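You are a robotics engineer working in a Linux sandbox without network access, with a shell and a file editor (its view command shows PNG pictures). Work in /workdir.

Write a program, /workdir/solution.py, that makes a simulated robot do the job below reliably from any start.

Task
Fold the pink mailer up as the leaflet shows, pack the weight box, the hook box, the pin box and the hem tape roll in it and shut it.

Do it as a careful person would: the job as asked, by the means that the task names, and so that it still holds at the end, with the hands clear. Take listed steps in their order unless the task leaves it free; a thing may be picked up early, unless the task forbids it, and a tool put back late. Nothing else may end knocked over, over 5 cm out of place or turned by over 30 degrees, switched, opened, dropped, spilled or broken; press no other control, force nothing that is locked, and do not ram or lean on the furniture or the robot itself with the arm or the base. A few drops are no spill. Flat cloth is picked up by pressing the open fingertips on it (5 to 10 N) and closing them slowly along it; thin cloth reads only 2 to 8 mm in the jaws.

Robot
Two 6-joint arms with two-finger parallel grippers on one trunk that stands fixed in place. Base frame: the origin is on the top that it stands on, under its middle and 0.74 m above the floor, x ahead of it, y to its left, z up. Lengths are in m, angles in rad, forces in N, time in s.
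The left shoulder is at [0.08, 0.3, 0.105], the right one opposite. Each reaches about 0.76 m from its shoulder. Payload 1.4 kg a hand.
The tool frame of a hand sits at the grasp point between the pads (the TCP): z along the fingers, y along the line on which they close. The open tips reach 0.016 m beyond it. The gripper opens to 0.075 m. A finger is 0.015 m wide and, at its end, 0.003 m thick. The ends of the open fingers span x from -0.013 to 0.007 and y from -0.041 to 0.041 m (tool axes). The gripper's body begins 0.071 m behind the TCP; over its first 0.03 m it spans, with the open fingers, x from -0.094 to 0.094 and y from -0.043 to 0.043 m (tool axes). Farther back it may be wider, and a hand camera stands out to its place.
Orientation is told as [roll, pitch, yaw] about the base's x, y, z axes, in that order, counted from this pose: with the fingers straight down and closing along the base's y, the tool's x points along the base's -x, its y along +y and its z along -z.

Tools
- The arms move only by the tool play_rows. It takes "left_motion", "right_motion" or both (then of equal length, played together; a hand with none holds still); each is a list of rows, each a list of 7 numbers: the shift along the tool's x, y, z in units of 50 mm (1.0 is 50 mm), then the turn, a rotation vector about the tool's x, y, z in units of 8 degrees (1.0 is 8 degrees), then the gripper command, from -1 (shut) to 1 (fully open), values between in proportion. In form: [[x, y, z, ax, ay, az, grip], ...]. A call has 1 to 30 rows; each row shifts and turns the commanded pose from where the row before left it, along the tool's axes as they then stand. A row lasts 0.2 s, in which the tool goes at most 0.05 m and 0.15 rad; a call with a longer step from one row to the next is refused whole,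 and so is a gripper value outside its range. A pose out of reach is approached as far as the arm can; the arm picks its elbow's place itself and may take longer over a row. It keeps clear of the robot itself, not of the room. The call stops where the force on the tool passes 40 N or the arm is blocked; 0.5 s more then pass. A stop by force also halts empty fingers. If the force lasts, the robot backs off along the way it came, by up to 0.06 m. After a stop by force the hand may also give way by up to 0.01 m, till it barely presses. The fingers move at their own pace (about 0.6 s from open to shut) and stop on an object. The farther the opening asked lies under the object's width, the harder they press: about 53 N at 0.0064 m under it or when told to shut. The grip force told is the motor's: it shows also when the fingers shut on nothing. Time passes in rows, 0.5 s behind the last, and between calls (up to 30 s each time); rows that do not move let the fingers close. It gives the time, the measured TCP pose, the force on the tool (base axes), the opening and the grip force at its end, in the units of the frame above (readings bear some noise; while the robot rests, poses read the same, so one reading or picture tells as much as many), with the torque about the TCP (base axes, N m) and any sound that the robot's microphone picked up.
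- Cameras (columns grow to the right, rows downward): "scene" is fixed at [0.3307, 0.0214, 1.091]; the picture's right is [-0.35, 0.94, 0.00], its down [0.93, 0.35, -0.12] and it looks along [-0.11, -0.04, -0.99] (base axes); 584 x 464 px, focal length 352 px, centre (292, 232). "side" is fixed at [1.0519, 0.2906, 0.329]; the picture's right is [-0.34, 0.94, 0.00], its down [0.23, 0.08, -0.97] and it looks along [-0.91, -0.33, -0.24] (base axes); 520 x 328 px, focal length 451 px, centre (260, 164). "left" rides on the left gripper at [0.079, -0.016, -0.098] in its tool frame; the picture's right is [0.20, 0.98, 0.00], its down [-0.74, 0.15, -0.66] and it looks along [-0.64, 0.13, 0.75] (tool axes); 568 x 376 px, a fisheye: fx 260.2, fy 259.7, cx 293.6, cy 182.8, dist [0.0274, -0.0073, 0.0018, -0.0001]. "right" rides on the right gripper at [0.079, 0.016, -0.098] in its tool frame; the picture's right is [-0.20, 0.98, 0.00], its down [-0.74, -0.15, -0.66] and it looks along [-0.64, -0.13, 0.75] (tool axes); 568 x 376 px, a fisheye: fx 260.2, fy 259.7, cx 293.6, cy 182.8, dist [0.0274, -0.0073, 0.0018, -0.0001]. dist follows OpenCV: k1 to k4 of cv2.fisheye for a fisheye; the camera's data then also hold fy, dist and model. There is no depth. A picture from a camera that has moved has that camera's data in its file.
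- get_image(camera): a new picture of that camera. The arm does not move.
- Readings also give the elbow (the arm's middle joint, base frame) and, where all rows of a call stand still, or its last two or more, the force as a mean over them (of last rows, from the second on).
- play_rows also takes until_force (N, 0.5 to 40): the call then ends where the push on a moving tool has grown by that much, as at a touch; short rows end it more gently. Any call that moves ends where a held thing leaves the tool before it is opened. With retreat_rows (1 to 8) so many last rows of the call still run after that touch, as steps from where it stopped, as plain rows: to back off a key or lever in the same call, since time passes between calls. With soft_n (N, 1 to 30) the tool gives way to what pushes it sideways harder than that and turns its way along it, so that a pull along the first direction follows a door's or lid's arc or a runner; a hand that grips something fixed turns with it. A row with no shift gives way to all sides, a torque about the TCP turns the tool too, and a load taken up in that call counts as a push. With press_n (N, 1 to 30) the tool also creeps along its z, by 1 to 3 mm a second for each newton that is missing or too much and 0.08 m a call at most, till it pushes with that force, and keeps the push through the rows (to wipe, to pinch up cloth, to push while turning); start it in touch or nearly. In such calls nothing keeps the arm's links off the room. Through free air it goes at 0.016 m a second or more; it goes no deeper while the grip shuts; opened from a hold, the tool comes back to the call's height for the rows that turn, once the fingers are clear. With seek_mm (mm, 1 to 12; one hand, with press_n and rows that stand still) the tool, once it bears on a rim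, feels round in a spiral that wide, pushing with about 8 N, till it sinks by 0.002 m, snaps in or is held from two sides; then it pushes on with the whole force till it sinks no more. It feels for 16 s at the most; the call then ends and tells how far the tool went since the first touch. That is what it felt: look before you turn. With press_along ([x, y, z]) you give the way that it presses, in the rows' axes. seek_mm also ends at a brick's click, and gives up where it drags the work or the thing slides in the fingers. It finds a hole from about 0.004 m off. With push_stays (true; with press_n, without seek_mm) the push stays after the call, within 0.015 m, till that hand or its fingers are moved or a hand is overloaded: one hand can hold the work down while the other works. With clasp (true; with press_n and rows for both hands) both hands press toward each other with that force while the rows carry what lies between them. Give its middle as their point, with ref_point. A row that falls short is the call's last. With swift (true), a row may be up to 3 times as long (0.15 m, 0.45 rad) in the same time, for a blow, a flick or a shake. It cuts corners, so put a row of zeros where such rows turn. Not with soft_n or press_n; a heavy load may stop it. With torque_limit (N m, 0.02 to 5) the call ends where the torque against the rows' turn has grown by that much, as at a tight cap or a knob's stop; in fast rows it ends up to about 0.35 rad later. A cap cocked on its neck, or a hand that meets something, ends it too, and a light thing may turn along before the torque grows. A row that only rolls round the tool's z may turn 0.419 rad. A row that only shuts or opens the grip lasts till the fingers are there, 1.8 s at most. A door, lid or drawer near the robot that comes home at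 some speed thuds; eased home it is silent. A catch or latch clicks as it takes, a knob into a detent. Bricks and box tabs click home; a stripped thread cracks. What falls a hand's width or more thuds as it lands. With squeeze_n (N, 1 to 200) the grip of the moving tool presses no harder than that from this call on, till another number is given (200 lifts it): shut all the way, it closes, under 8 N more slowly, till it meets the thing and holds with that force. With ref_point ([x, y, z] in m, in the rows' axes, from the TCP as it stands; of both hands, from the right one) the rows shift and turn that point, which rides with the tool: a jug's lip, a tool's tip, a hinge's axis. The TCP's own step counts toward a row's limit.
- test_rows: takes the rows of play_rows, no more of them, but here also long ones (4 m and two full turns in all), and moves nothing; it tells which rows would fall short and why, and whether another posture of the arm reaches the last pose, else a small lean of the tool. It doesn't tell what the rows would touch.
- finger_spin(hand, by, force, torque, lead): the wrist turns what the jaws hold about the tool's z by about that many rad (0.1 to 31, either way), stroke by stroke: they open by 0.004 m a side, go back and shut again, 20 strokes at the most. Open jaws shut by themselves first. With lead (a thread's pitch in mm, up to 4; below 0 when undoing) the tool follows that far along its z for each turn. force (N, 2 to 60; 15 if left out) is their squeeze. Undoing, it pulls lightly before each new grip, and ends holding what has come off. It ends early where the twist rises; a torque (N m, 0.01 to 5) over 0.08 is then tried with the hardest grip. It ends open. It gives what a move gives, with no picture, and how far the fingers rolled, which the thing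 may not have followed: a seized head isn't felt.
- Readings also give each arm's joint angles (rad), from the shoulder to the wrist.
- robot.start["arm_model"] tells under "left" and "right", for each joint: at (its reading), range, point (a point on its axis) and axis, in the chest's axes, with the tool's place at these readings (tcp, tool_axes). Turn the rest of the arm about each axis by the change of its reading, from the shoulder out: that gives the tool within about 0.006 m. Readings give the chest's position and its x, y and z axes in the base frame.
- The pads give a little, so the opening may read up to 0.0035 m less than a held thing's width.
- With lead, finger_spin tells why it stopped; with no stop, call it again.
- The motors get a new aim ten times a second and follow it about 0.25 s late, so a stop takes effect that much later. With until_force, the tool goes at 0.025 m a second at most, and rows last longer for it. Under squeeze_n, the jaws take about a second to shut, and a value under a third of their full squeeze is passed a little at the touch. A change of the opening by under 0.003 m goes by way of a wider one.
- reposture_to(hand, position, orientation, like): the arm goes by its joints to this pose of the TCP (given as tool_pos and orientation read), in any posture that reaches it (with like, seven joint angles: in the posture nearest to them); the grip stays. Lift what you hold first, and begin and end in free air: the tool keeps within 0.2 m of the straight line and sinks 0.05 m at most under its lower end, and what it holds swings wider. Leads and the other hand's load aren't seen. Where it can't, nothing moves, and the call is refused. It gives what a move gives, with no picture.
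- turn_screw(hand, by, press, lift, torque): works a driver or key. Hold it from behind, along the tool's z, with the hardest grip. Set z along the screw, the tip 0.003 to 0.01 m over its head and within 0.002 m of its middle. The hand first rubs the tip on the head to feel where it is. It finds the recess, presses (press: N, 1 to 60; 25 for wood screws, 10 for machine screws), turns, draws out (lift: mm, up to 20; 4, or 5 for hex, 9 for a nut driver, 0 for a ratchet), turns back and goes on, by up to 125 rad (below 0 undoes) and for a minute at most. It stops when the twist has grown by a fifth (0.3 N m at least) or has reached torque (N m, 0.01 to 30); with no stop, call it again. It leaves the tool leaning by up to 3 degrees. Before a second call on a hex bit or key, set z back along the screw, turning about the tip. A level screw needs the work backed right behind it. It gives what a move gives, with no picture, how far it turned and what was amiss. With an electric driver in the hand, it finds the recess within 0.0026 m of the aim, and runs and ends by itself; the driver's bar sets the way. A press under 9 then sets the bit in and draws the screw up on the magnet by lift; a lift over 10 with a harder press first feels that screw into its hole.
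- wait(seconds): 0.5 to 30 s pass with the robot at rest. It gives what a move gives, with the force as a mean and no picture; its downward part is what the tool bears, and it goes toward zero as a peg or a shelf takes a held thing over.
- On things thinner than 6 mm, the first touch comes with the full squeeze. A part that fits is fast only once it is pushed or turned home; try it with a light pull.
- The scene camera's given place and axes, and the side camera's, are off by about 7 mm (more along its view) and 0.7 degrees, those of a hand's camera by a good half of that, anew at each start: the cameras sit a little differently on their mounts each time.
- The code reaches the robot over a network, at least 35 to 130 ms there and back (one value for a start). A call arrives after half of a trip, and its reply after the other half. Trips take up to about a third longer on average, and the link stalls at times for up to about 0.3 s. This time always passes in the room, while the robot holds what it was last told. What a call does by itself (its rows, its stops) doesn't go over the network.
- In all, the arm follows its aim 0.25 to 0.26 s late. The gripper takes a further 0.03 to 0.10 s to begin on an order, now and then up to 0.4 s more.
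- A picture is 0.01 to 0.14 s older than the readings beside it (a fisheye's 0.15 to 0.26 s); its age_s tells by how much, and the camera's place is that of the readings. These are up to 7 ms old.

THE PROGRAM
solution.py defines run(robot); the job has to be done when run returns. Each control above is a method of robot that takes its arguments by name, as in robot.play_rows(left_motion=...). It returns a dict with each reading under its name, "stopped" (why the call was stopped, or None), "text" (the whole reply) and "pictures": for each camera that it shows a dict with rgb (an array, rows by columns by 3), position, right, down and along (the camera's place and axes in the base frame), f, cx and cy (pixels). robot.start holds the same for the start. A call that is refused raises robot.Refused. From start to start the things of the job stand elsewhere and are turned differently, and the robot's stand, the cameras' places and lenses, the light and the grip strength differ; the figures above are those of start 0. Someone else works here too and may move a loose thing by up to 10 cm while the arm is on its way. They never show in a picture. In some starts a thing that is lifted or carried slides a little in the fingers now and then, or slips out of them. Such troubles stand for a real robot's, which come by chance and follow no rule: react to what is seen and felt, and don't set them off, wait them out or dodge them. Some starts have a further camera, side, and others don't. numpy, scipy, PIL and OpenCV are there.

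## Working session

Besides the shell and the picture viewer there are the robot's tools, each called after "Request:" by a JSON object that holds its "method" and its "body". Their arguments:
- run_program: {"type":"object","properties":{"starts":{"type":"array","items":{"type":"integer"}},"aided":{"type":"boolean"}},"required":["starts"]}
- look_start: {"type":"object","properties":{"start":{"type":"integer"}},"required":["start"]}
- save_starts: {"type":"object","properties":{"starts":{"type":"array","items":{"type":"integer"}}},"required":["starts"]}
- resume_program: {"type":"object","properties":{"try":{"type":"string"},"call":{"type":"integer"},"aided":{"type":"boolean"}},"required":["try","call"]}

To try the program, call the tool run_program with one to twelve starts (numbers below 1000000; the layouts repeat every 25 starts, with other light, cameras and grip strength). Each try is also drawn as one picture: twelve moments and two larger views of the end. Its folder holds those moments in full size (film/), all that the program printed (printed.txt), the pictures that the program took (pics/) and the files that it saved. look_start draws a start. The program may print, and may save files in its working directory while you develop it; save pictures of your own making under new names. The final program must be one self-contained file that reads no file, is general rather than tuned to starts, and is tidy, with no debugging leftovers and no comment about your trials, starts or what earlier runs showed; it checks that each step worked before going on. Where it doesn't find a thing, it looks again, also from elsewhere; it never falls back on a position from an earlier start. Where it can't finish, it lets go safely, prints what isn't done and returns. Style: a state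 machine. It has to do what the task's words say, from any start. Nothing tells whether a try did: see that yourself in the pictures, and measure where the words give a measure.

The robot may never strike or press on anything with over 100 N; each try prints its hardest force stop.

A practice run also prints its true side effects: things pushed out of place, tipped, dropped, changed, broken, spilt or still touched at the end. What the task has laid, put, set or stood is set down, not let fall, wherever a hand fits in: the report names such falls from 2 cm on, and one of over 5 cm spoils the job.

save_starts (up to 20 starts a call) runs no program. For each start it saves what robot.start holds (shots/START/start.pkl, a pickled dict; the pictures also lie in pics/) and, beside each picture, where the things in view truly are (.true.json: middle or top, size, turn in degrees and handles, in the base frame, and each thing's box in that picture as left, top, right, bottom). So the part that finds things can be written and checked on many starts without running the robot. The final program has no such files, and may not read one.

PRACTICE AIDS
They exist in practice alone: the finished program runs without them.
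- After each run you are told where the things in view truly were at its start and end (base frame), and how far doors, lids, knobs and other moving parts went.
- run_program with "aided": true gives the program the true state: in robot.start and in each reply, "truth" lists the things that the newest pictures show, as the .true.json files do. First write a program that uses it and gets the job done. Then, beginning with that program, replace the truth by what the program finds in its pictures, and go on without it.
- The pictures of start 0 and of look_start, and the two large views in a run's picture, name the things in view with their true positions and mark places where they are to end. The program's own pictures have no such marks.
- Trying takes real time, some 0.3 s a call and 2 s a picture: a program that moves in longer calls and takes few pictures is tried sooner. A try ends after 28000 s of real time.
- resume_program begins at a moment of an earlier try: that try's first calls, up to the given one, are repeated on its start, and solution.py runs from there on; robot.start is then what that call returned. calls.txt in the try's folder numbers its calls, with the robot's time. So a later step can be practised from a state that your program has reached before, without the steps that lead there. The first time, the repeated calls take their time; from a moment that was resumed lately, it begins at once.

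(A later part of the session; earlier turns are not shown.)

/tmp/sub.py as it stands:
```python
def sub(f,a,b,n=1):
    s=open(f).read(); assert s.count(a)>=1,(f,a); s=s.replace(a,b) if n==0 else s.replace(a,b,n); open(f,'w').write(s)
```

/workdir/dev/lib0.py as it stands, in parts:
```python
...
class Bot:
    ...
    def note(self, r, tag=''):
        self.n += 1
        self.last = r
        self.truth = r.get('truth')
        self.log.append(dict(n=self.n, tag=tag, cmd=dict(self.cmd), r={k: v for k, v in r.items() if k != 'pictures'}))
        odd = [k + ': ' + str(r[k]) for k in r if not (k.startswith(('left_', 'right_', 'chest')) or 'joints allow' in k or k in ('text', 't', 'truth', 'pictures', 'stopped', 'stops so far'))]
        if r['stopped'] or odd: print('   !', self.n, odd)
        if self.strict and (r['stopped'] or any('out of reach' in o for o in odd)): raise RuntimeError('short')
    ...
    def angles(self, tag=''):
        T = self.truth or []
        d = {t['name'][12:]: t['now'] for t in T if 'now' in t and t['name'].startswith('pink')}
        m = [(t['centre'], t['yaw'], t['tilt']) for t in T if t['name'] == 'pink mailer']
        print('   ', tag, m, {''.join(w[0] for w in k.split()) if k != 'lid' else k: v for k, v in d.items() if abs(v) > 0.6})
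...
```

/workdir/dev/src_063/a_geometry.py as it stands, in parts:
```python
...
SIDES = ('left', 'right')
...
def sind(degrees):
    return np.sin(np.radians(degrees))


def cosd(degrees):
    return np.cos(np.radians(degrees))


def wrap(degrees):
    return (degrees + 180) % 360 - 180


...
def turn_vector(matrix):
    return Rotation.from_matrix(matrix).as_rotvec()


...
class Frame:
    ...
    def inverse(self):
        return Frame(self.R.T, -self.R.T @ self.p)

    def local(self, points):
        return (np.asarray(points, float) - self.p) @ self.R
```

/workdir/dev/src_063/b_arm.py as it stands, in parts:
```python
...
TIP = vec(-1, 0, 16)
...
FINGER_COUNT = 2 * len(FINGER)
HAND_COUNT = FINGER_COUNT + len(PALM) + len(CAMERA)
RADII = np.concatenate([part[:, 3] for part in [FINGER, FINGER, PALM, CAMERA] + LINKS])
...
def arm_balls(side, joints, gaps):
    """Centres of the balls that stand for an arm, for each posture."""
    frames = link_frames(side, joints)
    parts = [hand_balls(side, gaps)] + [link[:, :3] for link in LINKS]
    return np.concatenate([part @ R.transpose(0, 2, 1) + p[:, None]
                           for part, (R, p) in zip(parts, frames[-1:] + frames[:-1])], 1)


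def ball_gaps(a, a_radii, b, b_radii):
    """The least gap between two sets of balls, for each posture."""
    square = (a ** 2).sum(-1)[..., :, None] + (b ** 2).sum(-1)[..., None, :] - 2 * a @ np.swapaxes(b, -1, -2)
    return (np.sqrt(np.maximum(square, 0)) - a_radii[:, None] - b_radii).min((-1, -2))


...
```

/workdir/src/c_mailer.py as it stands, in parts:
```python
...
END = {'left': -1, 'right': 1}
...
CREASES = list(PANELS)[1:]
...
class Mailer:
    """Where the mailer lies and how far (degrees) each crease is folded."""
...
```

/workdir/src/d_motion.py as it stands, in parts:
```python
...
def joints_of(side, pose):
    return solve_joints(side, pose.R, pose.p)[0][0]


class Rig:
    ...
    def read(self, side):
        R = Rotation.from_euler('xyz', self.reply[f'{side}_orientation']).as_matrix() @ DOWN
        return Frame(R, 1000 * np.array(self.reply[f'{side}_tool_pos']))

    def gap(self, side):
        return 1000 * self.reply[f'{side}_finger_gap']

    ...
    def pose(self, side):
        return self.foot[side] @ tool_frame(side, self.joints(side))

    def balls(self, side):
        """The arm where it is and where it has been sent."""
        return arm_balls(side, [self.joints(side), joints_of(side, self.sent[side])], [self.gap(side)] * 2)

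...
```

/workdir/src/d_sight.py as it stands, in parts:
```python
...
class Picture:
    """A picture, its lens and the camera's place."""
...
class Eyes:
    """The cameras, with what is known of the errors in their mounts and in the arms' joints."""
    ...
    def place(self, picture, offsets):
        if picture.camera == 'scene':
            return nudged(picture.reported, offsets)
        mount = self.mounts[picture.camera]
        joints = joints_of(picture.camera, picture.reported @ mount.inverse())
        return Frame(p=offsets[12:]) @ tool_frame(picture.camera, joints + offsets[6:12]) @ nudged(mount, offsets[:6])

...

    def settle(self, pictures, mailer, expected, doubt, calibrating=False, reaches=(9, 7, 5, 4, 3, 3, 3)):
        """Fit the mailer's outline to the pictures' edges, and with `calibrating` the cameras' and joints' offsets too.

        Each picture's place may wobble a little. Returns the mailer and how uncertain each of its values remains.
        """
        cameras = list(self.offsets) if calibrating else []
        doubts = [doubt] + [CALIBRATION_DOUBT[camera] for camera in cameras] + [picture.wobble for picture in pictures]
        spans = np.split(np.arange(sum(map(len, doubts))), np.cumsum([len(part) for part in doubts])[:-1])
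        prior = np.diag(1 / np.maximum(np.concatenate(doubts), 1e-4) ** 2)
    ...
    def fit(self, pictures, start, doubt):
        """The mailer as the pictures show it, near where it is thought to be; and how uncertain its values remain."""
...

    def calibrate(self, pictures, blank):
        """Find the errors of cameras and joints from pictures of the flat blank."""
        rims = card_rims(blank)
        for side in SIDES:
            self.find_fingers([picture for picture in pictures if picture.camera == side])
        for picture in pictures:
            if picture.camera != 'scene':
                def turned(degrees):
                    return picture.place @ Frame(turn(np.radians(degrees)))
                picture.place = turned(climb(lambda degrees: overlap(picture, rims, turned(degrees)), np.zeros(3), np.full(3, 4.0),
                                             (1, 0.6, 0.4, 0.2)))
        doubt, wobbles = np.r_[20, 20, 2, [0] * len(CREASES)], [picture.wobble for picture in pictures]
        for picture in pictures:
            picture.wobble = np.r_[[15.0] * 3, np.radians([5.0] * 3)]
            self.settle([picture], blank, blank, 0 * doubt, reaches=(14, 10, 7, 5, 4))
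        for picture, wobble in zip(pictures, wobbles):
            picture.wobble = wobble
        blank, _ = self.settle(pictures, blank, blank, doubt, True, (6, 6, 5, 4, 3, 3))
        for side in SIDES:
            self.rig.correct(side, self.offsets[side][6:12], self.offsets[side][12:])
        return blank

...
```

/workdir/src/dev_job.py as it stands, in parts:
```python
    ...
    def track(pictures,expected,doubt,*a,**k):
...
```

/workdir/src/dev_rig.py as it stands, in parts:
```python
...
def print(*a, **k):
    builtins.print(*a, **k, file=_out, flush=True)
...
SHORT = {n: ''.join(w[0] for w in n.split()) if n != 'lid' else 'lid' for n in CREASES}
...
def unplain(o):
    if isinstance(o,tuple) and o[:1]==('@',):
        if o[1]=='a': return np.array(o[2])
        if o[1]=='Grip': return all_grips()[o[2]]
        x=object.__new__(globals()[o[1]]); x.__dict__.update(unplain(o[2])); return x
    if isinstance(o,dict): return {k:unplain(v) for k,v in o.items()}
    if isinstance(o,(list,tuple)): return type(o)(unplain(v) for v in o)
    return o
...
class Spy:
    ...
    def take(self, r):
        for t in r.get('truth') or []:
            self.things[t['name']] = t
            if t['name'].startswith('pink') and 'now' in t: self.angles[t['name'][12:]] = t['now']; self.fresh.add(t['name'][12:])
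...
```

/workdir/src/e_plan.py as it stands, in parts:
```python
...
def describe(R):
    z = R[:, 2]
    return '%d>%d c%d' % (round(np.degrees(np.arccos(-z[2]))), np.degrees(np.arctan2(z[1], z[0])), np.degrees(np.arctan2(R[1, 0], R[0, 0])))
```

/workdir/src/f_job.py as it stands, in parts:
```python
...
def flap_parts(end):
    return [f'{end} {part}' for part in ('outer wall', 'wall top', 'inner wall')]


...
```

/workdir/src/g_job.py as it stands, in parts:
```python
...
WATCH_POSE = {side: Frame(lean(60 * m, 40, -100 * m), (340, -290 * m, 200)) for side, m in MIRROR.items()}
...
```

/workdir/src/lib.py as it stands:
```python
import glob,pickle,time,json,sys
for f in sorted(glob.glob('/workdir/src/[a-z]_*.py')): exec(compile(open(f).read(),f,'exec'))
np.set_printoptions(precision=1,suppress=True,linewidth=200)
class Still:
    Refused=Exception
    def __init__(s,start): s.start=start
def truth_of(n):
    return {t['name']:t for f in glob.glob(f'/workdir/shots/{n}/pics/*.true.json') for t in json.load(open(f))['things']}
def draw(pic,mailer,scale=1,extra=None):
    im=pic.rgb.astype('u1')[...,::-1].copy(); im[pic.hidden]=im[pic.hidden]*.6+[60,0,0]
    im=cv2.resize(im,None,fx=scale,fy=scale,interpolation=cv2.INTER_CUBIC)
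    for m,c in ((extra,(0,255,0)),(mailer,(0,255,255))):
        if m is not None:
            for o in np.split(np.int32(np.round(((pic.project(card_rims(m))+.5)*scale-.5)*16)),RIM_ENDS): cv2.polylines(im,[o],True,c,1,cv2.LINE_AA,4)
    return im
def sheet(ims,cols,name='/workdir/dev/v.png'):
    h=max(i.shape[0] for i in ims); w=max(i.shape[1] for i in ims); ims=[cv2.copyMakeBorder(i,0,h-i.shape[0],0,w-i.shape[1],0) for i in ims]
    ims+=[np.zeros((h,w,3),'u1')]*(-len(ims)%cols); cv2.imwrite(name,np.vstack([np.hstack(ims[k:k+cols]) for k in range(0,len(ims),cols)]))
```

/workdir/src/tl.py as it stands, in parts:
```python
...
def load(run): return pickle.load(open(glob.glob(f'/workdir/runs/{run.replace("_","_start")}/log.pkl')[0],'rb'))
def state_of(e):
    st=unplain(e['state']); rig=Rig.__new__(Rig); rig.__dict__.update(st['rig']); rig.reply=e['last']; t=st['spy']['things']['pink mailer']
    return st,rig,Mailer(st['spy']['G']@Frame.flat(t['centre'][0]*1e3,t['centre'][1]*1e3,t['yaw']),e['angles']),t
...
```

```bash
cd /workdir/src; cat > /tmp/f1.py <<'EOF'
__name__='x'; exec(open('/workdir/src/tl.py').read())
for run in sys.argv[1:]:
    L=load(run)
    for k,e in enumerate(L):
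        if e['name']!='play_rows': continue
        st=e['state']; 
        for s in SIDES:
            told=unplain(st['rig']['told'][s])
            if abs(told.gap-5)<.01 and abs(told.push[2]+12)<.1:
                print(run,s,e['n'])
                for j in (-9,-8,-7,-6,-5,-2,-1,0):
                    x=L[k+j]; _,rig,m,t=state_of(x); A=x['angles']; o,w,i=[A[n] for n in flap_parts(s)]
                    foot=98+65.5*cosd(o)+7*cosd(o+w)+66.7*cosd(o+w+i); z=1.5+65.5*sind(o)+7*sind(o+w)+66.7*sind(o+w+i)
                    print(f"   {o:.1f} {w:.1f} {i:.1f} tab {foot:.1f} {z:.1f} tip",(m.frame.local(rig.pose(s)(TIP))*[END[s],1,1]).round(),'g%.1f'%rig.gap(s),x['r'].get('heard',''))
EOF
python3 /tmp/f1.py 066_11 066_0 066_4 066_6 | cut -c1-90
```

```text
066_11 left 226
   90.4 68.9 108.4 tab 88.3 2.8 tip [96. 20.  7.] g12.3 
   90.1 69.9 110.2 tab 91.5 2.7 tip [96. 20.  7.] g9.3 
   89.8 74.5 105.8 tab 91.6 2.2 tip [99. 21.  7.] g8.7 
   89.7 76.3 102.9 tab 90.3 2.0 tip [98. 21.  7.] g11.5 
   89.7 76.7 102.5 tab 90.3 2.0 tip [98. 20.  6.] g23.6 
   89.6 80.4 98.9 tab 90.3 1.5 tip [93. 19. 72.] g5.3 click, click
   89.7 80.4 98.9 tab 90.3 1.5 tip [92. 18. 70.] g5.3 
   90.4 87.1 92.3 tab 90.3 0.6 tip [91. 17. 68.] g5.3 
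066_11 right 271
   90.2 69.0 108.3 tab 88.3 2.8 tip [90.  2.  3.] g11.7 
   90.0 68.7 111.3 tab 91.5 2.8 tip [91.  2.  4.] g8.9 
   89.8 69.5 108.0 tab 88.5 2.8 tip [92.  2.  4.] g13.0 
   89.9 69.4 109.4 tab 90.1 2.8 tip [91.  2.  4.] g12.3 
   89.9 69.4 109.4 tab 90.1 2.8 tip [91.  2.  4.] g24.3 
   89.9 69.4 109.3 tab 89.9 2.8 tip [88.  1. 72.] g4.5 
   89.9 69.5 109.2 tab 89.9 2.8 tip [89.  0. 67.] g4.5 
   89.9 69.6 109.0 tab 89.8 2.8 tip [89. -1. 66.] g4.5 
066_11 right 301
   89.8 69.5 108.6 tab 89.2 2.8 tip [91.  6.  6.] g10.9 
   90.0 69.6 110.5 tab 91.6 2.7 tip [91.  7.  6.] g8.5 
   89.8 69.6 108.3 tab 89.0 2.8 tip [92.  6.  5.] g12.7 
   89.9 69.4 109.3 tab 89.9 2.8 tip [93.  7.  5.] g12.4 
   89.9 69.4 109.3 tab 89.9 2.8 tip [93.  6.  5.] g24.4 
   89.9 69.4 109.1 tab 89.7 2.8 tip [90.  6. 71.] g4.8 
   89.8 69.6 108.9 tab 89.7 2.8 tip [90.  4. 67.] g4.8 
   89.8 69.7 108.8 tab 89.7 2.8 tip [91.  3. 66.] g4.8 
066_0 left 223
   89.7 81.2 99.1 tab 91.4 1.4 tip [94. 31. 11.] g11.0 click, click
   89.7 81.3 99.1 tab 91.5 1.4 tip [94. 30. 11.] g9.6 
   89.7 81.9 98.4 tab 91.4 1.3 tip [95. 32. 11.] g9.9 
   89.6 82.0 97.4 tab 90.4 1.3 tip [96. 32. 10.] g11.9 
   89.6 82.0 97.3 tab 90.3 1.3 tip [96. 31. 10.] g23.8 
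   89.6 82.0 97.3 tab 90.3 1.3 tip [92. 32. 71.] g5.5 
   90.3 82.2 97.2 tab 90.4 1.2 tip [92. 30. 68.] g5.8 
   90.3 82.2 97.2 tab 90.4 1.2 tip [92. 30. 67.] g5.5 
066_0 right 269
   89.9 70.9 109.1 tab 91.4 2.6 tip [94.  8. 10.] g9.3 
   89.9 71.2 108.9 tab 91.5 2.6 tip [94.  8. 10.] g8.7 
   89.8 78.1 102.2 tab 91.5 1.8 tip [94.  7.  9.] g8.4 
   89.7 78.4 100.9 tab 90.3 1.8 tip [93.  7.  9.] g12.5 
   89.7 78.5 100.8 tab 90.3 1.7 tip [93.  7.  9.] g24.4 
   89.6 80.0 99.2 tab 90.2 1.6 tip [89.  8. 70.] g4.9 
   89.6 80.3 99.0 tab 90.3 1.5 tip [89.  8. 68.] g4.9 click, click
   89.6 87.4 91.9 tab 90.2 0.7 tip [90.  8. 66.] g4.9 
066_4 left 220
   89.7 69.8 106.6 tab 87.2 2.9 tip [92. 44. 13.] g13.6 
   89.9 71.7 108.4 tab 91.5 2.5 tip [93. 42. 13.] g9.3 
   89.9 70.6 109.5 tab 91.5 2.6 tip [93. 43. 11.] g9.0 
   89.9 69.4 109.2 tab 89.8 2.8 tip [93. 43. 11.] g11.8 
   89.9 69.5 109.1 tab 89.8 2.8 tip [93. 43. 11.] g23.9 
   89.9 69.6 108.8 tab 89.6 2.8 tip [90. 41. 73.] g5.9 
   89.8 69.7 108.6 tab 89.5 2.8 tip [91. 41. 72.] g5.9 
   89.8 69.8 108.5 tab 89.5 2.8 tip [91. 39. 71.] g5.9 
066_4 left 250
   88.9 53.9 63.8 tab 34.0 41.4 tip [121.  52.   8.] g9.3 
   88.6 53.8 63.8 tab 34.2 41.8 tip [120.  52.   8.] g5.6 
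   87.6 53.8 63.7 tab 34.9 43.0 tip [125.  53.   5.] g9.3 
   88.8 53.8 63.7 tab 34.0 41.7 tip [126.  53.   5.] g12.1 
   90.2 53.8 63.7 tab 33.1 40.1 tip [131.  52.   5.] g24.2 
   50.7 53.3 62.9 tab 72.8 74.1 tip [117.  52.  69.] g4.3 
   49.5 59.0 60.1 tab 72.9 71.1 tip [117.  51.  66.] g4.3 
   48.9 64.1 54.8 tab 73.1 71.4 tip [118.  51.  65.] g4.3 
066_6 left 206
   89.7 81.0 99.3 tab 91.4 1.4 tip [94. 37. 12.] g10.4 
   89.7 81.0 99.4 tab 91.6 1.4 tip [93. 36. 12.] g9.5 
   89.7 81.0 99.3 tab 91.4 1.4 tip [96. 38. 12.] g10.0 
   89.6 81.0 98.3 tab 90.3 1.5 tip [95. 36. 12.] g12.0 
   89.6 81.0 98.3 tab 90.3 1.5 tip [95. 36. 12.] g24.0 
   89.8 81.0 98.3 tab 90.3 1.4 tip [90. 36. 75.] g6.0 
   89.6 81.1 98.1 tab 90.2 1.4 tip [92. 37. 71.] g5.9 
   89.6 87.0 92.4 tab 90.3 0.7 tip [92. 36. 69.] g5.8 
066_6 right 252
   90.0 69.1 109.7 tab 90.1 2.8 tip [95.  1. 13.] g10.2 
   90.0 70.0 110.0 tab 91.4 2.7 tip [96.  1. 12.] g8.9 
   89.9 69.4 109.3 tab 89.9 2.8 tip [96.  0. 12.] g10.4 
   89.9 69.4 109.3 tab 89.9 2.8 tip [98.  1. 12.] g12.1 
   89.9 69.4 109.3 tab 89.9 2.8 tip [98.  1. 12.] g24.1 
   89.9 69.4 109.2 tab 89.8 2.8 tip [93.  1. 70.] g4.1 
   89.9 69.6 109.0 tab 89.8 2.8 tip [93. -0. 68.] g4.1 
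   89.9 69.7 108.9 tab 89.8 2.8 tip [93. -1. 68.] g4.1 
066_6 right 282
   90.0 69.1 110.9 tab 91.5 2.8 tip [96. -8.  6.] g9.6 
   90.1 69.2 110.9 tab 91.6 2.8 tip [96. -8.  6.] g8.9 
   90.3 73.2 107.0 tab 91.5 2.3 tip [97. -6.  5.] g9.2 
   89.7 74.9 104.2 tab 90.2 2.2 tip [96. -7.  5.] g12.3 
   89.7 75.3 103.9 tab 90.3 2.1 tip [95. -7.  5.] g24.3 
   89.7 75.9 103.2 tab 90.2 2.1 tip [90. -6. 71.] g4.5 
   89.6 81.1 98.2 tab 90.3 1.4 tip [ 89. -11.  65.] g4.6 click, click
   89.6 83.9 95.4 tab 90.2 1.1 tip [ 89. -11.  64.] g4.6 
```

```bash
cd /workdir/src; grep -A8 -m1 "fold in the right front ear" ../runs/066_start4/out.txt | cut -c1-420; python3 - <<'EOF'
__name__='x'; exec(open('/workdir/src/tl.py').read())
L=load('066_4'); e=L[119]; st,rig,m,t=state_of(e)
b={s:arm_balls(s,joints_of(s,rig.read(s)),rig.gap(s)) for s in SIDES}
print('gap read',ball_gaps(b['left'],RADII,b['right'],RADII), 'true',ball_gaps(rig.balls('left')[:1],RADII,rig.balls('right')[:1],RADII))
d=np.linalg.norm(b['left'][0][:,None]-b['right'][0],axis=2)-RADII[:,None]-RADII; i,j=np.unravel_index(d.argmin(),d.shape); print(i,j,FINGER_COUNT,HAND_COUNT,b['left'][0][i],b['right'][0][j])
for s in SIDES: print(s,rig.read(s).p,describe(rig.read(s).R),np.degrees(rig.bias[s]),rig.foot[s].p, rig.pose(s).p)
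EOF
echo; grep -A7 "fold the right lid wing" ../runs/066_start0/out.txt | cut -c1-250; python3 tl.py 066_0 359 392 bw,lid,tf,rlw
```

```text
fold in the right front ear
   @ 3 107 205
   station 3 24 [280.   5.] 275 [13, 0]
   way 5
   legs 0.0 [('left', '4>90 c180', [-50.0, -67.0, 36.0], 4)]
  [113 t=211]  [196, 25] -114.0 tilt 0 fw=86
   stroke right 15 1 3 1 0 1 1 0 0 0 0 0 48>95 c-51 | 48>77 c-49 | 48>77 c-76 | 48>77 c-111 | 48>77 c-143 | 48>95 c-143
   ! 119 None ['right hand out of reach, approached as far as the arm can: row 24 (row 24: the arm would meet the other arm; short by 0.011 m and 0.017 rad)']
   in ['fold_ear', 'run', 'move', 'play']
gap read [32.2] true [43.6]
102 64 62 83 [223.4 -32.2 216.8] [258.5 -87.1 168.3]
left [213.9  62.4  55.1] 6>36 c94 [-0.4 -0.2  0.7 -2.9  1.6 -1.2] [-1.7  1.4  0.1] [209.1  53.   50.6]
right [250.6 -79.4  49. ] 49>77 c-139 [-2.   0.6  0.9  0.9 -0.8  1.6] [ 1.9 -0.8  0.2] [250.2 -89.1  41.8]

fold the right lid wing
   @ 16 357 578
   hold 68 49 18 63>-97 c129 | 60>-85 c97
  [363 t=596]  [243, 55] -83.0 tilt 1 lid=-5 tf=6
   stroke right 6 0 0 0 0 0 0 0 1 0 0 0 60>111 c105 | 48>96 c143
  [394 t=631]  [222, 59] -88.0 tilt 0 lid=-9 rlw=6
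fold the right lid wing
   @ 16 394 631
   hold 0 0 0 45>-90 c93 | 45>-89 c92
   in ['fold_wing', 'take_hold']
  the fingers missed the tuck flap
  [408 t=657]  [221, 58] -89.0 tilt 0 lid=-21 liw=93
LEFT ['fold the right lid wing']
  [408 t=657] END [221, 58] -89.0 tilt 0 fw=86 bw=91 lid=-21 tf=4 lfe=90 lbe=90 low=90 lwt=86 liw=93 rfe=90 rbe=90 row=90 rwt=88 riw=92
     [('weig', [-41, 33, 12], 0), ('hook', [45, 33, 13], 0), ('pin ', [-33, -20, 12], 0), ('hem ', [37, -20, 13], 0)]
359 247 58 -84  bw=88 lid=-42 tf=-1 rlw=1 | l 0 165 170 (0 -1 0) F 0 0 -1 g40 | r 344 62 187 (2 3 1) F 0 -1 2 g5  
360 244 58 -83 t1 bw=88 lid=-5 tf=6 rlw=1 | l 1 77 210 (0 -6 0) F 2 0 -2 g3 | r 346 59 187 (2 3 1) F 0 -1 2 g5  
364 244 58 -83  bw=88 lid=-5 tf=6 rlw=1 | l -1 78 206 (3 -7 3) F 2 -1 -7 g3 | r 346 59 187 (2 3 1) F 0 -1 2 g5  
368 244 58 -83  bw=88 lid=-5 tf=6 rlw=1 | l -1 78 206 (3 -7 3) F 1 -1 -7 g3 | r 125 101 135 (-1 0 3) F -2 1 0 g0  
369 244 58 -83  bw=88 lid=-5 tf=6 rlw=3 | l -1 78 206 (3 -7 3) F 1 0 -7 g3 | r 125 71 137 (0 1 3) F -1 -1 1 g0  
370 244 58 -83  bw=88 lid=-5 tf=6 rlw=3 | l -1 77 207 (3 -6 3) F 2 -1 -7 g3 | r 124 71 138 (1 1 2) F -1 0 1 g0  
371 244 58 -83  bw=88 lid=-4 tf=6 rlw=3 | l -1 76 207 (2 -5 3) F 3 -2 -8 g3 | r 125 71 139 (0 1 1) F -1 0 1 g0  
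372 240 58 -85  bw=89 lid=-3 tf=3 rlw=7 | l 0 73 207 (-1 1 3) F 2 -1 -7 g3 | r 123 67 142 (0 -3 0) F -1 -1 1 g0  
373 236 59 -87  bw=89 lid=-2 tf=2 rlw=10 | l 0 73 207 (-2 6 2) F 2 0 -7 g3 | r 114 65 144 (-2 -5 -1) F -4 -3 1 g0  
374 236 59 -87  bw=89 lid=-2 tf=2 rlw=11 | l -1 73 207 (-1 5 3) F 2 0 -7 g3 | r 113 64 144 (-1 -5 -1) F -4 -4 1 g0  
375 232 60 -88  bw=89 lid=-4 tf=3 rlw=11 | l -1 77 206 (-1 5 3) F 2 1 -7 g3 | r 112 66 145 (0 -1 -2) F -4 -4 0 g0  
376 231 61 -89  bw=90 lid=-5 tf=2 rlw=8 | l -2 76 206 (-1 7 3) F 3 2 -8 g3 | r 100 69 144 (-2 -7 0) F -6 -5 0 g0  
377 229 61 -89  bw=90 lid=-5 tf=2 rlw=8 | l -2 77 206 (-1 8 3) F 3 3 -7 g3 | r 99 68 144 (-1 -5 0) F -6 -6 0 g0  
378 229 61 -89  bw=90 lid=-5 tf=2 rlw=8 | l -2 78 206 (-1 7 3) F 3 4 -8 g3 | r 99 68 144 (0 -5 0) F -5 -6 0 g0  
379 226 61 -89  bw=91 lid=-8 tf=4 rlw=2 | l -2 81 206 (-1 7 4) F 3 4 -7 g3 | r 89 72 144 (-4 -8 0) F -11 -5 -1 g0  
380 226 62 -89  bw=91 lid=-8 tf=5 rlw=2 | l -1 82 206 (0 7 3) F 4 4 -8 g3 | r 89 73 144 (-4 -8 1) F -11 -5 -2 g0  
381 226 62 -89  bw=91 lid=-8 tf=5 rlw=2 | l -1 82 206 (0 7 3) F 4 4 -8 g3 | r 89 73 143 (-4 -8 1) F -12 -5 -2 g0  
382 224 62 -88  bw=91 lid=-11 tf=6 rlw=7 | l -2 85 205 (2 5 4) F 5 3 -8 g3 | r 69 76 144 (4 -9 -1) F -5 -3 0 g0  
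383 224 62 -88  bw=91 lid=-11 tf=7 rlw=8 | l -1 84 205 (1 6 4) F 4 3 -8 g3 | r 69 76 144 (3 -9 -1) F -2 -4 0 g0  
384 224 62 -88  bw=91 lid=-11 tf=7 rlw=8 | l -1 84 205 (1 6 4) F 4 3 -8 g3 | r 69 76 144 (3 -9 -1) F -1 -4 1 g0  
385 223 62 -88  bw=91 lid=-11 tf=7 rlw=7 | l 0 85 205 (1 7 4) F 4 2 -7 g3 | r 63 93 147 (-3 -18 -4) F -5 -2 -3 g0  
386 223 62 -88  bw=91 lid=-11 tf=7 rlw=7 | l 0 85 205 (1 7 4) F 4 2 -7 g3 | r 62 93 147 (-2 -18 -4) F -6 -3 -3 g0  
387 223 62 -88  bw=91 lid=-11 tf=7 rlw=7 | l 0 85 205 (1 7 4) F 4 2 -7 g3 | r 62 93 147 (-1 -18 -4) F -6 -3 -4 g0  
388 223 62 -88  bw=91 lid=-10 tf=7 rlw=7 | l 0 84 205 (0 7 5) F 4 2 -7 g3 | r 62 93 147 (-1 -18 -4) F -6 -3 -4 g0  
389 223 62 -88  bw=91 lid=-8 tf=3 rlw=10 | l -1 80 206 (2 11 4) F 2 2 -8 g3 | r 72 84 148 (3 -18 -4) F 3 -4 1 g0  
390 223 62 -88  bw=91 lid=-8 tf=3 rlw=12 | l -1 81 206 (1 11 4) F 1 2 -7 g3 | r 86 80 146 (3 -15 -2) F 4 -3 2 g0  
391 223 62 -88  bw=91 lid=-9 tf=4 rlw=6 | l -1 81 206 (1 10 4) F 1 2 -7 g3 | r 124 77 143 (1 -3 0) F 3 -1 2 g0  
```

```bash
cd /workdir/src; cat > pv.py <<'EOF'
"""pv.py RUN_START n n ...: pictures with the true mailer drawn on them."""
__name__='x'; exec(open('/workdir/src/tl.py').read())
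def eyes_at(L,e):
    st,rig,m,t=state_of(e); rig.robot=Still(L[0]['r']); eyes=Eyes.__new__(Eyes); eyes.__dict__.update(st['eyes']); eyes.rig=rig
    if 'lenses' not in L[0]: L[0]['lenses']={s:Picture(s,L[0]['r']['pictures'][s]) for s in SIDES}
    eyes.lenses=L[0]['lenses']; return eyes,m,st
def picture_at(L,n):
    e=L[n]; eyes,m,st=eyes_at(L,e); (c,d),=e['r']['pictures'].items()
    return eyes.take(c,dict(d,rgb=cv2.imdecode(np.frombuffer(d['rgb'],'u1'),1))),m,eyes
if sys.argv[0].endswith('pv.py'):
    L=load(sys.argv[1]); ims=[]
    for n in sys.argv[2:]:
        p,m,_=picture_at(L,int(n)); ims.append(draw(p,m))
    sheet(ims,min(3,len(ims)))
EOF
python3 pv.py 066_0 392 393 394; grep gauge ../runs/066*/out.txt
```

```text
../runs/066_start0/out.txt:   gauge [-0.6  3.9] -0.5 edges 32 0.88 [0, 0, 1, -1, -1, 2] [-2, 1, 0, 1, -2, 3]
../runs/066_start11/out.txt:   gauge [ 0.8 -2.8] -0.5 edges 30 0.69 [0, 0, 1, -1, -1, 0] [0, 1, 0, 0, 2, -1]
../runs/066_start4/out.txt:   gauge [ 3.6 -5.9] -0.9 edges 38 0.76 [0, 0, 1, -3, 2, -1] [-2, 1, 1, 1, -1, 2]
../runs/066_start6/out.txt:   gauge [0.8 1.2] -0.5 edges 24 0.64 [0, 0, 1, -1, 1, 3] [-1, -1, 2, -1, 0, 0]
../runs/066_start8/out.txt:   gauge [10.6  3.3] 0.5 edges 28 1.01 [1, 0, 1, 0, -1, 0] [0, -1, 1, -3, 0, 1]
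```

View /workdir/dev/v.png

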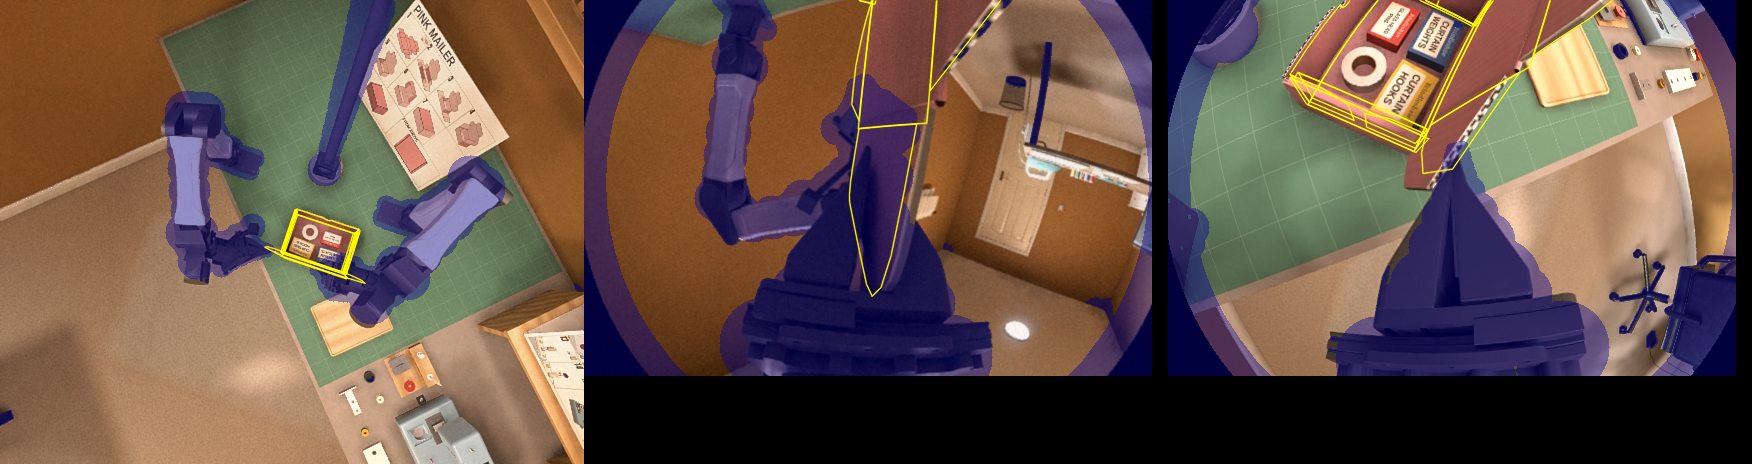

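```bash
cd /workdir/src
cat > te.py <<'EOF'
"""te.py RUN_START... : replay the looks with the real tracker."""
exec(open('/workdir/src/pv.py').read())
def looks(run):
    L=load(run)
    for k in pickle.load(open(f'/workdir/runs/{run.replace("_","_start")}/looks.pkl','rb')):
        k=unplain(k); got=[picture_at(L,n) for n in range(k['n']-len(k['cameras'])+1,k['n']+1)]
        yield k,[g[0] for g in got],got[-1][2]
if sys.argv[0].endswith('te.py'):
    E=[]; C={}
    for run in sys.argv[1:]:
        for k,pics,eyes in looks(run):
            t=time.time(); m=eyes.track(pics,k['expected'],k['doubt']); T=k['truth']; d=T.frame.inverse()@m.frame
            err={n:m.angles[n]-T.angles[n] for n in k['fresh']}; E.append([*d.p[:2],d.yaw,time.time()-t])
            for n,e in err.items(): C.setdefault(SHORT[n],[]).append(e)
            bad={SHORT[n]:(round(k['expected'].angles[n]),round(m.angles[n]),round(T.angles[n])) for n,e in err.items() if abs(e)>9}
            if bad or np.linalg.norm(d.p)>5 or abs(d.yaw)>2: print(run,k['n'],'@%d'%k['number'],d.p[:2].round(),round(d.yaw,1),bad,[n for n,_ in eyes.note],getattr(eyes,'more',''))
    E=np.array(E); print(len(E),'rms',np.sqrt((E**2).mean(0)),'max',np.abs(E).max(0)); print({n:round(float(np.sqrt(np.mean(np.square(e)))),1) for n,e in C.items()})
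EOF
python3 - <<'EOF'
exec(open('/tmp/sub.py').read())
sub('d_sight.py','''    def calibrate(self, pictures, blank):''','''    def track(self, pictures, expected, doubt):
        return self.fit(pictures, expected, doubt)[0]

    def calibrate(self, pictures, blank):''')
EOF
export OMP_NUM_THREADS=1; (python3 te.py 066_0 > /tmp/a.txt 2>&1 &  python3 te.py 066_6 > /tmp/b.txt 2>&1; wait); cat /tmp/a.txt /tmp/b.txt | cut -c1-170
```

```text
066_0 122 @2 [6. 1.] -0.5 {} [55, 63, 70] 
066_0 145 @4 [ 7. -1.] -0.6 {} [59, 42, 80] 
066_0 152 @4 [ 5. -2.] 0.1 {'rbe': (80, 95, 85)} [52, 42, 87] 
066_0 156 @5 [ 5. -1.] 0.4 {} [53, 78, 101] 
066_0 227 @7 [-5. -6.] -1.3 {} [31, 20, 48] 
066_0 231 @8 [-2. -5.] -0.1 {} [35, 66, 92] 
066_0 238 @8 [6. 0.] -0.5 {} [42, 10, 86] 
066_0 242 @8 [ 1. -2.] -0.0 {'lfe': (90, 77, 90)} [46, 10, 48] 
066_0 278 @9 [ 9. -1.] -0.7 {} [52, 9, 115] 
066_0 282 @9 [ 6. -1.] -0.3 {} [53, 60, 131] 
066_0 330 @13 [ 7. -0.] -0.5 {} [54, 104, 120] 
066_0 343 @14 [ 6. -1.] -0.2 {} [37, 81, 117] 
066_0 349 @15 [ 6. -1.] -0.2 {} [55, 16, 116] 
066_0 353 @15 [ 5. -2.] -0.3 {} [67, 13, 85] 
066_0 357 @15 [ 4. -2.] -0.2 {'lbe': (90, 80, 90), 'lfe': (90, 80, 90)} [68, 69, 105] 
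066_0 363 @16 [ 5. -1.] -0.7 {} [64, 56, 107] 
066_0 408 @16 [ 2. -3.] 1.0 {'lid': (0, -11, -21)} [62, 102, 107] 
47 rms [3.7 2.1 0.6 0.4] max [8.5 6.4 1.4 0.5]
{'bw': 1.3, 'fw': 1.8, 'lbe': 2.7, 'lfe': 3.3, 'low': 3.1, 'rbe': 2.5, 'rfe': 1.9, 'riw': 2.5, 'row': 1.3, 'rwt': 2.7, 'lwt': 1.8, 'rlw': 3.4, 'lid': 3.0, 'liw': 1.5, 'll
066_6 80 @2 [-3. -1.] 0.1 {'lfe': (-28, -28, -39)} [63, 33, 56] 
066_6 119 @3 [ 2. -2.] -0.6 {'rfe': (80, 80, 96)} [58, 57, 45] 
066_6 132 @4 [-0. -1.] -0.6 {'rbe': (80, 91, 82)} [72, 49, 38] 
066_6 149 @5 [-1. -3.] -0.4 {'rbe': (82, 72, 82)} [79, 87, 41] 
066_6 156 @5 [-2. -4.] 0.7 {'rbe': (82, 71, 82)} [65, 83, 41] 
066_6 163 @6 [-3. -2.] 0.1 {'rbe': (82, 70, 82)} [62, 79, 34] 
066_6 168 @7 [-0. -2.] 0.2 {'rbe': (82, 72, 82)} [82, 70, 35] 
066_6 225 @8 [ 2. -5.] 0.7 {} [73, 10, 62] 
066_6 256 @8 [ 1. -7.] 0.7 {'rwt': (90, 97, 70)} [38, 10, 31] 
066_6 286 @8 [-0. -6.] -0.5 {} [38, 11, 19] 
066_6 304 @10 [-1. -6.] -0.4 {} [73, 53, 45] 
066_6 315 @11 [ 1. -5.] -0.6 {} [101, 66, 67] 
066_6 330 @11 [ 1. -6.] -0.7 {} [102, 67, 69] 
066_6 333 @11 [ 1. -5.] -0.9 {} [100, 83, 71] 
33 rms [1.4 3.1 0.4 0.4] max [3.3 6.6 0.9 0.6]
{'bw': 2.3, 'fw': 4.0, 'lbe': 2.6, 'lfe': 2.9, 'low': 1.5, 'lwt': 1.0, 'rbe': 4.9, 'rfe': 3.3, 'row': 1.5, 'rwt': 5.7, 'lid': 3.1, 'rlw': 2.7, 'liw': 0.8, 'riw': 1.9, 'll
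```

```bash
cd /workdir/src; cat > /tmp/e2.py <<'EOF'
exec(open('/workdir/src/te.py').read())
for run in sys.argv[1:]:
    D={s:[] for s in SIDES}; S=[]
    for k,pics,eyes in looks(run):
        T=Mailer(k['truth'].frame,{**k['expected'].angles,**{n:k['truth'].angles[n] for n in k['fresh']}})
        doubt=np.r_[0,0,0,[0 if n in k['fresh'] else 3 for n in CREASES]]
        m,_=eyes.settle(pics[:1],T,T,doubt+np.r_[8,8,3,[0]*len(CREASES)]); S.append([*(m.frame.p-T.frame.p)[:2],wrap(m.frame.yaw-T.frame.yaw)])
        for p in pics[1:]:
            s=p.camera; c=p.place; tip=eyes.rig.pose(s)(TIP); p.wobble=np.r_[[6.]*3,np.radians([1.5]*3)]
            eyes.settle([p],T,T,doubt,reaches=(16,12,9,7,5,4,3,3))
            if eyes.note[0][0]>35 and eyes.note[0][1]<1.2:
                d=(p.place@c.inverse())(tip)-tip; watch=np.linalg.norm(tip-WATCH_POSE[s](TIP))<15
                D[s].append([watch,*d,*np.degrees(turn_vector(p.place.R@c.R.T))])
    print(run,'scene',np.mean(S,0),np.std(S,0))
    for s in SIDES:
        d=np.array(D[s])
        for w in (1,0):
            x=d[d[:,0]==w,1:]; print('  ',s,'watch' if w else 'work ',len(x),'mean',x.mean(0),'sd',x.std(0),'max',np.abs(x[:,:3]).max(0))
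EOF
export OMP_NUM_THREADS=1; (python3 /tmp/e2.py 066_0 066_4 066_11 > /tmp/a.txt 2>&1 &  python3 /tmp/e2.py 066_6 066_8 > /tmp/b.txt 2>&1; wait); cat /tmp/a.txt /tmp/b.txt | cut -c1-170
```

```text
066_0 scene [-1.8  0.1  0.2] [1.1 1.9 0.3]
   left watch 9 mean [ 1.6 -1.1  5.1  0.4 -0.4  0.2] sd [2.4 1.3 1.4 0.2 0.3 0.4] max [5.6 3.6 7. ]
   left work  27 mean [-0.9 -0.5  0.1  0.3  0.   0.2] sd [4.1 2.8 2.8 0.7 0.5 0.8] max [12.5  5.7  5.8]
   right watch 24 mean [-0.6  9.6  1.4  0.3 -0.3  0. ] sd [2.1 2.9 1.6 0.3 0.5 0.4] max [ 5.2 17.7  3.7]
   right work  17 mean [ 2.9  3.  -1.5 -0.1 -0.  -0.2] sd [3.  2.6 2.4 0.3 0.4 0.6] max [7.4 8.1 4.7]
066_4 scene [-0.2  0.8  0.1] [0.8 0.6 0.3]
   left watch 7 mean [-1.6 -2.4  5.1 -0.  -0.3  0.2] sd [1.6 3.3 1.4 0.3 0.3 0.2] max [4.2 7.5 7.3]
   left work  20 mean [ 0.2 -1.7  1.4  0.5  0.1  0.3] sd [2.5 2.3 2.4 0.4 0.5 0.9] max [6.1 5.2 6.4]
   right watch 15 mean [ 1.8  2.5  2.5  0.3 -0.1  0.2] sd [2.3 2.  2.7 0.3 0.3 0.3] max [6.3 6.2 7.4]
   right work  12 mean [ 0.4 -0.2  2.9 -0.3 -0.5 -0.1] sd [4.6 2.6 2.4 0.5 0.5 0.6] max [13.9  5.9 10.6]
066_11 scene [-0.1  1.4  0.1] [1.  0.9 0.3]
   left watch 6 mean [-4.  -3.1  4.8 -0.3 -0.8  0.2] sd [2.1 2.  2.2 0.3 0.4 0.2] max [5.8 5.5 9.1]
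   left work  27 mean [-0.9 -3.4  1.3  0.7 -0.6 -0.2] sd [1.7 2.3 1.7 0.6 0.5 0.8] max [4.8 9.8 6.1]
   right watch 21 mean [-0.7 -1.1  2.2  0.  -0.6  0.1] sd [1.6 2.2 2.9 0.4 0.4 0.2] max [6.6 5.8 8.2]
   right work  12 mean [-0.  -1.7  2.1  0.3 -0.3 -0.4] sd [1.8 1.6 1.2 0.5 0.3 0.3] max [3.1 6.1 3.7]
066_6 scene [-1.6  0.4 -0. ] [1.5 1.3 0.3]
   left watch 7 mean [ 1.7 -0.5  7.7 -0.2 -0.5  0.6] sd [1.3 1.2 0.9 0.1 0.3 0.3] max [3.1 2.2 8.9]
   left work  20 mean [ 0.2 -1.8 -0.7  0.5 -0.1  0.6] sd [3.6 3.7 2.6 0.7 0.5 0.8] max [10.8  9.4  5.2]
   right watch 17 mean [ 0.6  4.3  4.5  0.3 -0.  -0.1] sd [2.5 3.3 1.8 0.5 0.4 0.3] max [ 7.7 13.8  7. ]
   right work  10 mean [ 2.6  3.3  0.7 -0.  -0.1 -0.3] sd [4.  2.8 3.6 0.6 0.3 0.7] max [9.  7.4 8. ]
066_8 scene [-1.4 -0.2 -0.3] [0.9 1.  0.3]
   left watch 10 mean [ 3.4 -2.2  4.7 -0.7 -0.8  0.3] sd [1.9 2.  1.2 0.1 0.4 0.3] max [6.  5.3 7. ]
   left work  22 mean [ 1.8  0.9 -3.   0.5 -0.   0.1] sd [2.3 3.3 1.4 0.5 0.7 0.5] max [7.4 6.7 5.6]
   right watch 13 mean [ 2.1  2.8  2.1  0.1 -0.2 -0.4] sd [1.8 2.  2.3 0.4 1.1 0.4] max [6.  7.  7.3]
   right work  18 mean [ 2.   1.8  1.1 -0.2 -0.2 -0.3] sd [4.2 1.6 3.3 0.4 0.4 0.7] max [11.9  4.2 10.3]
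```

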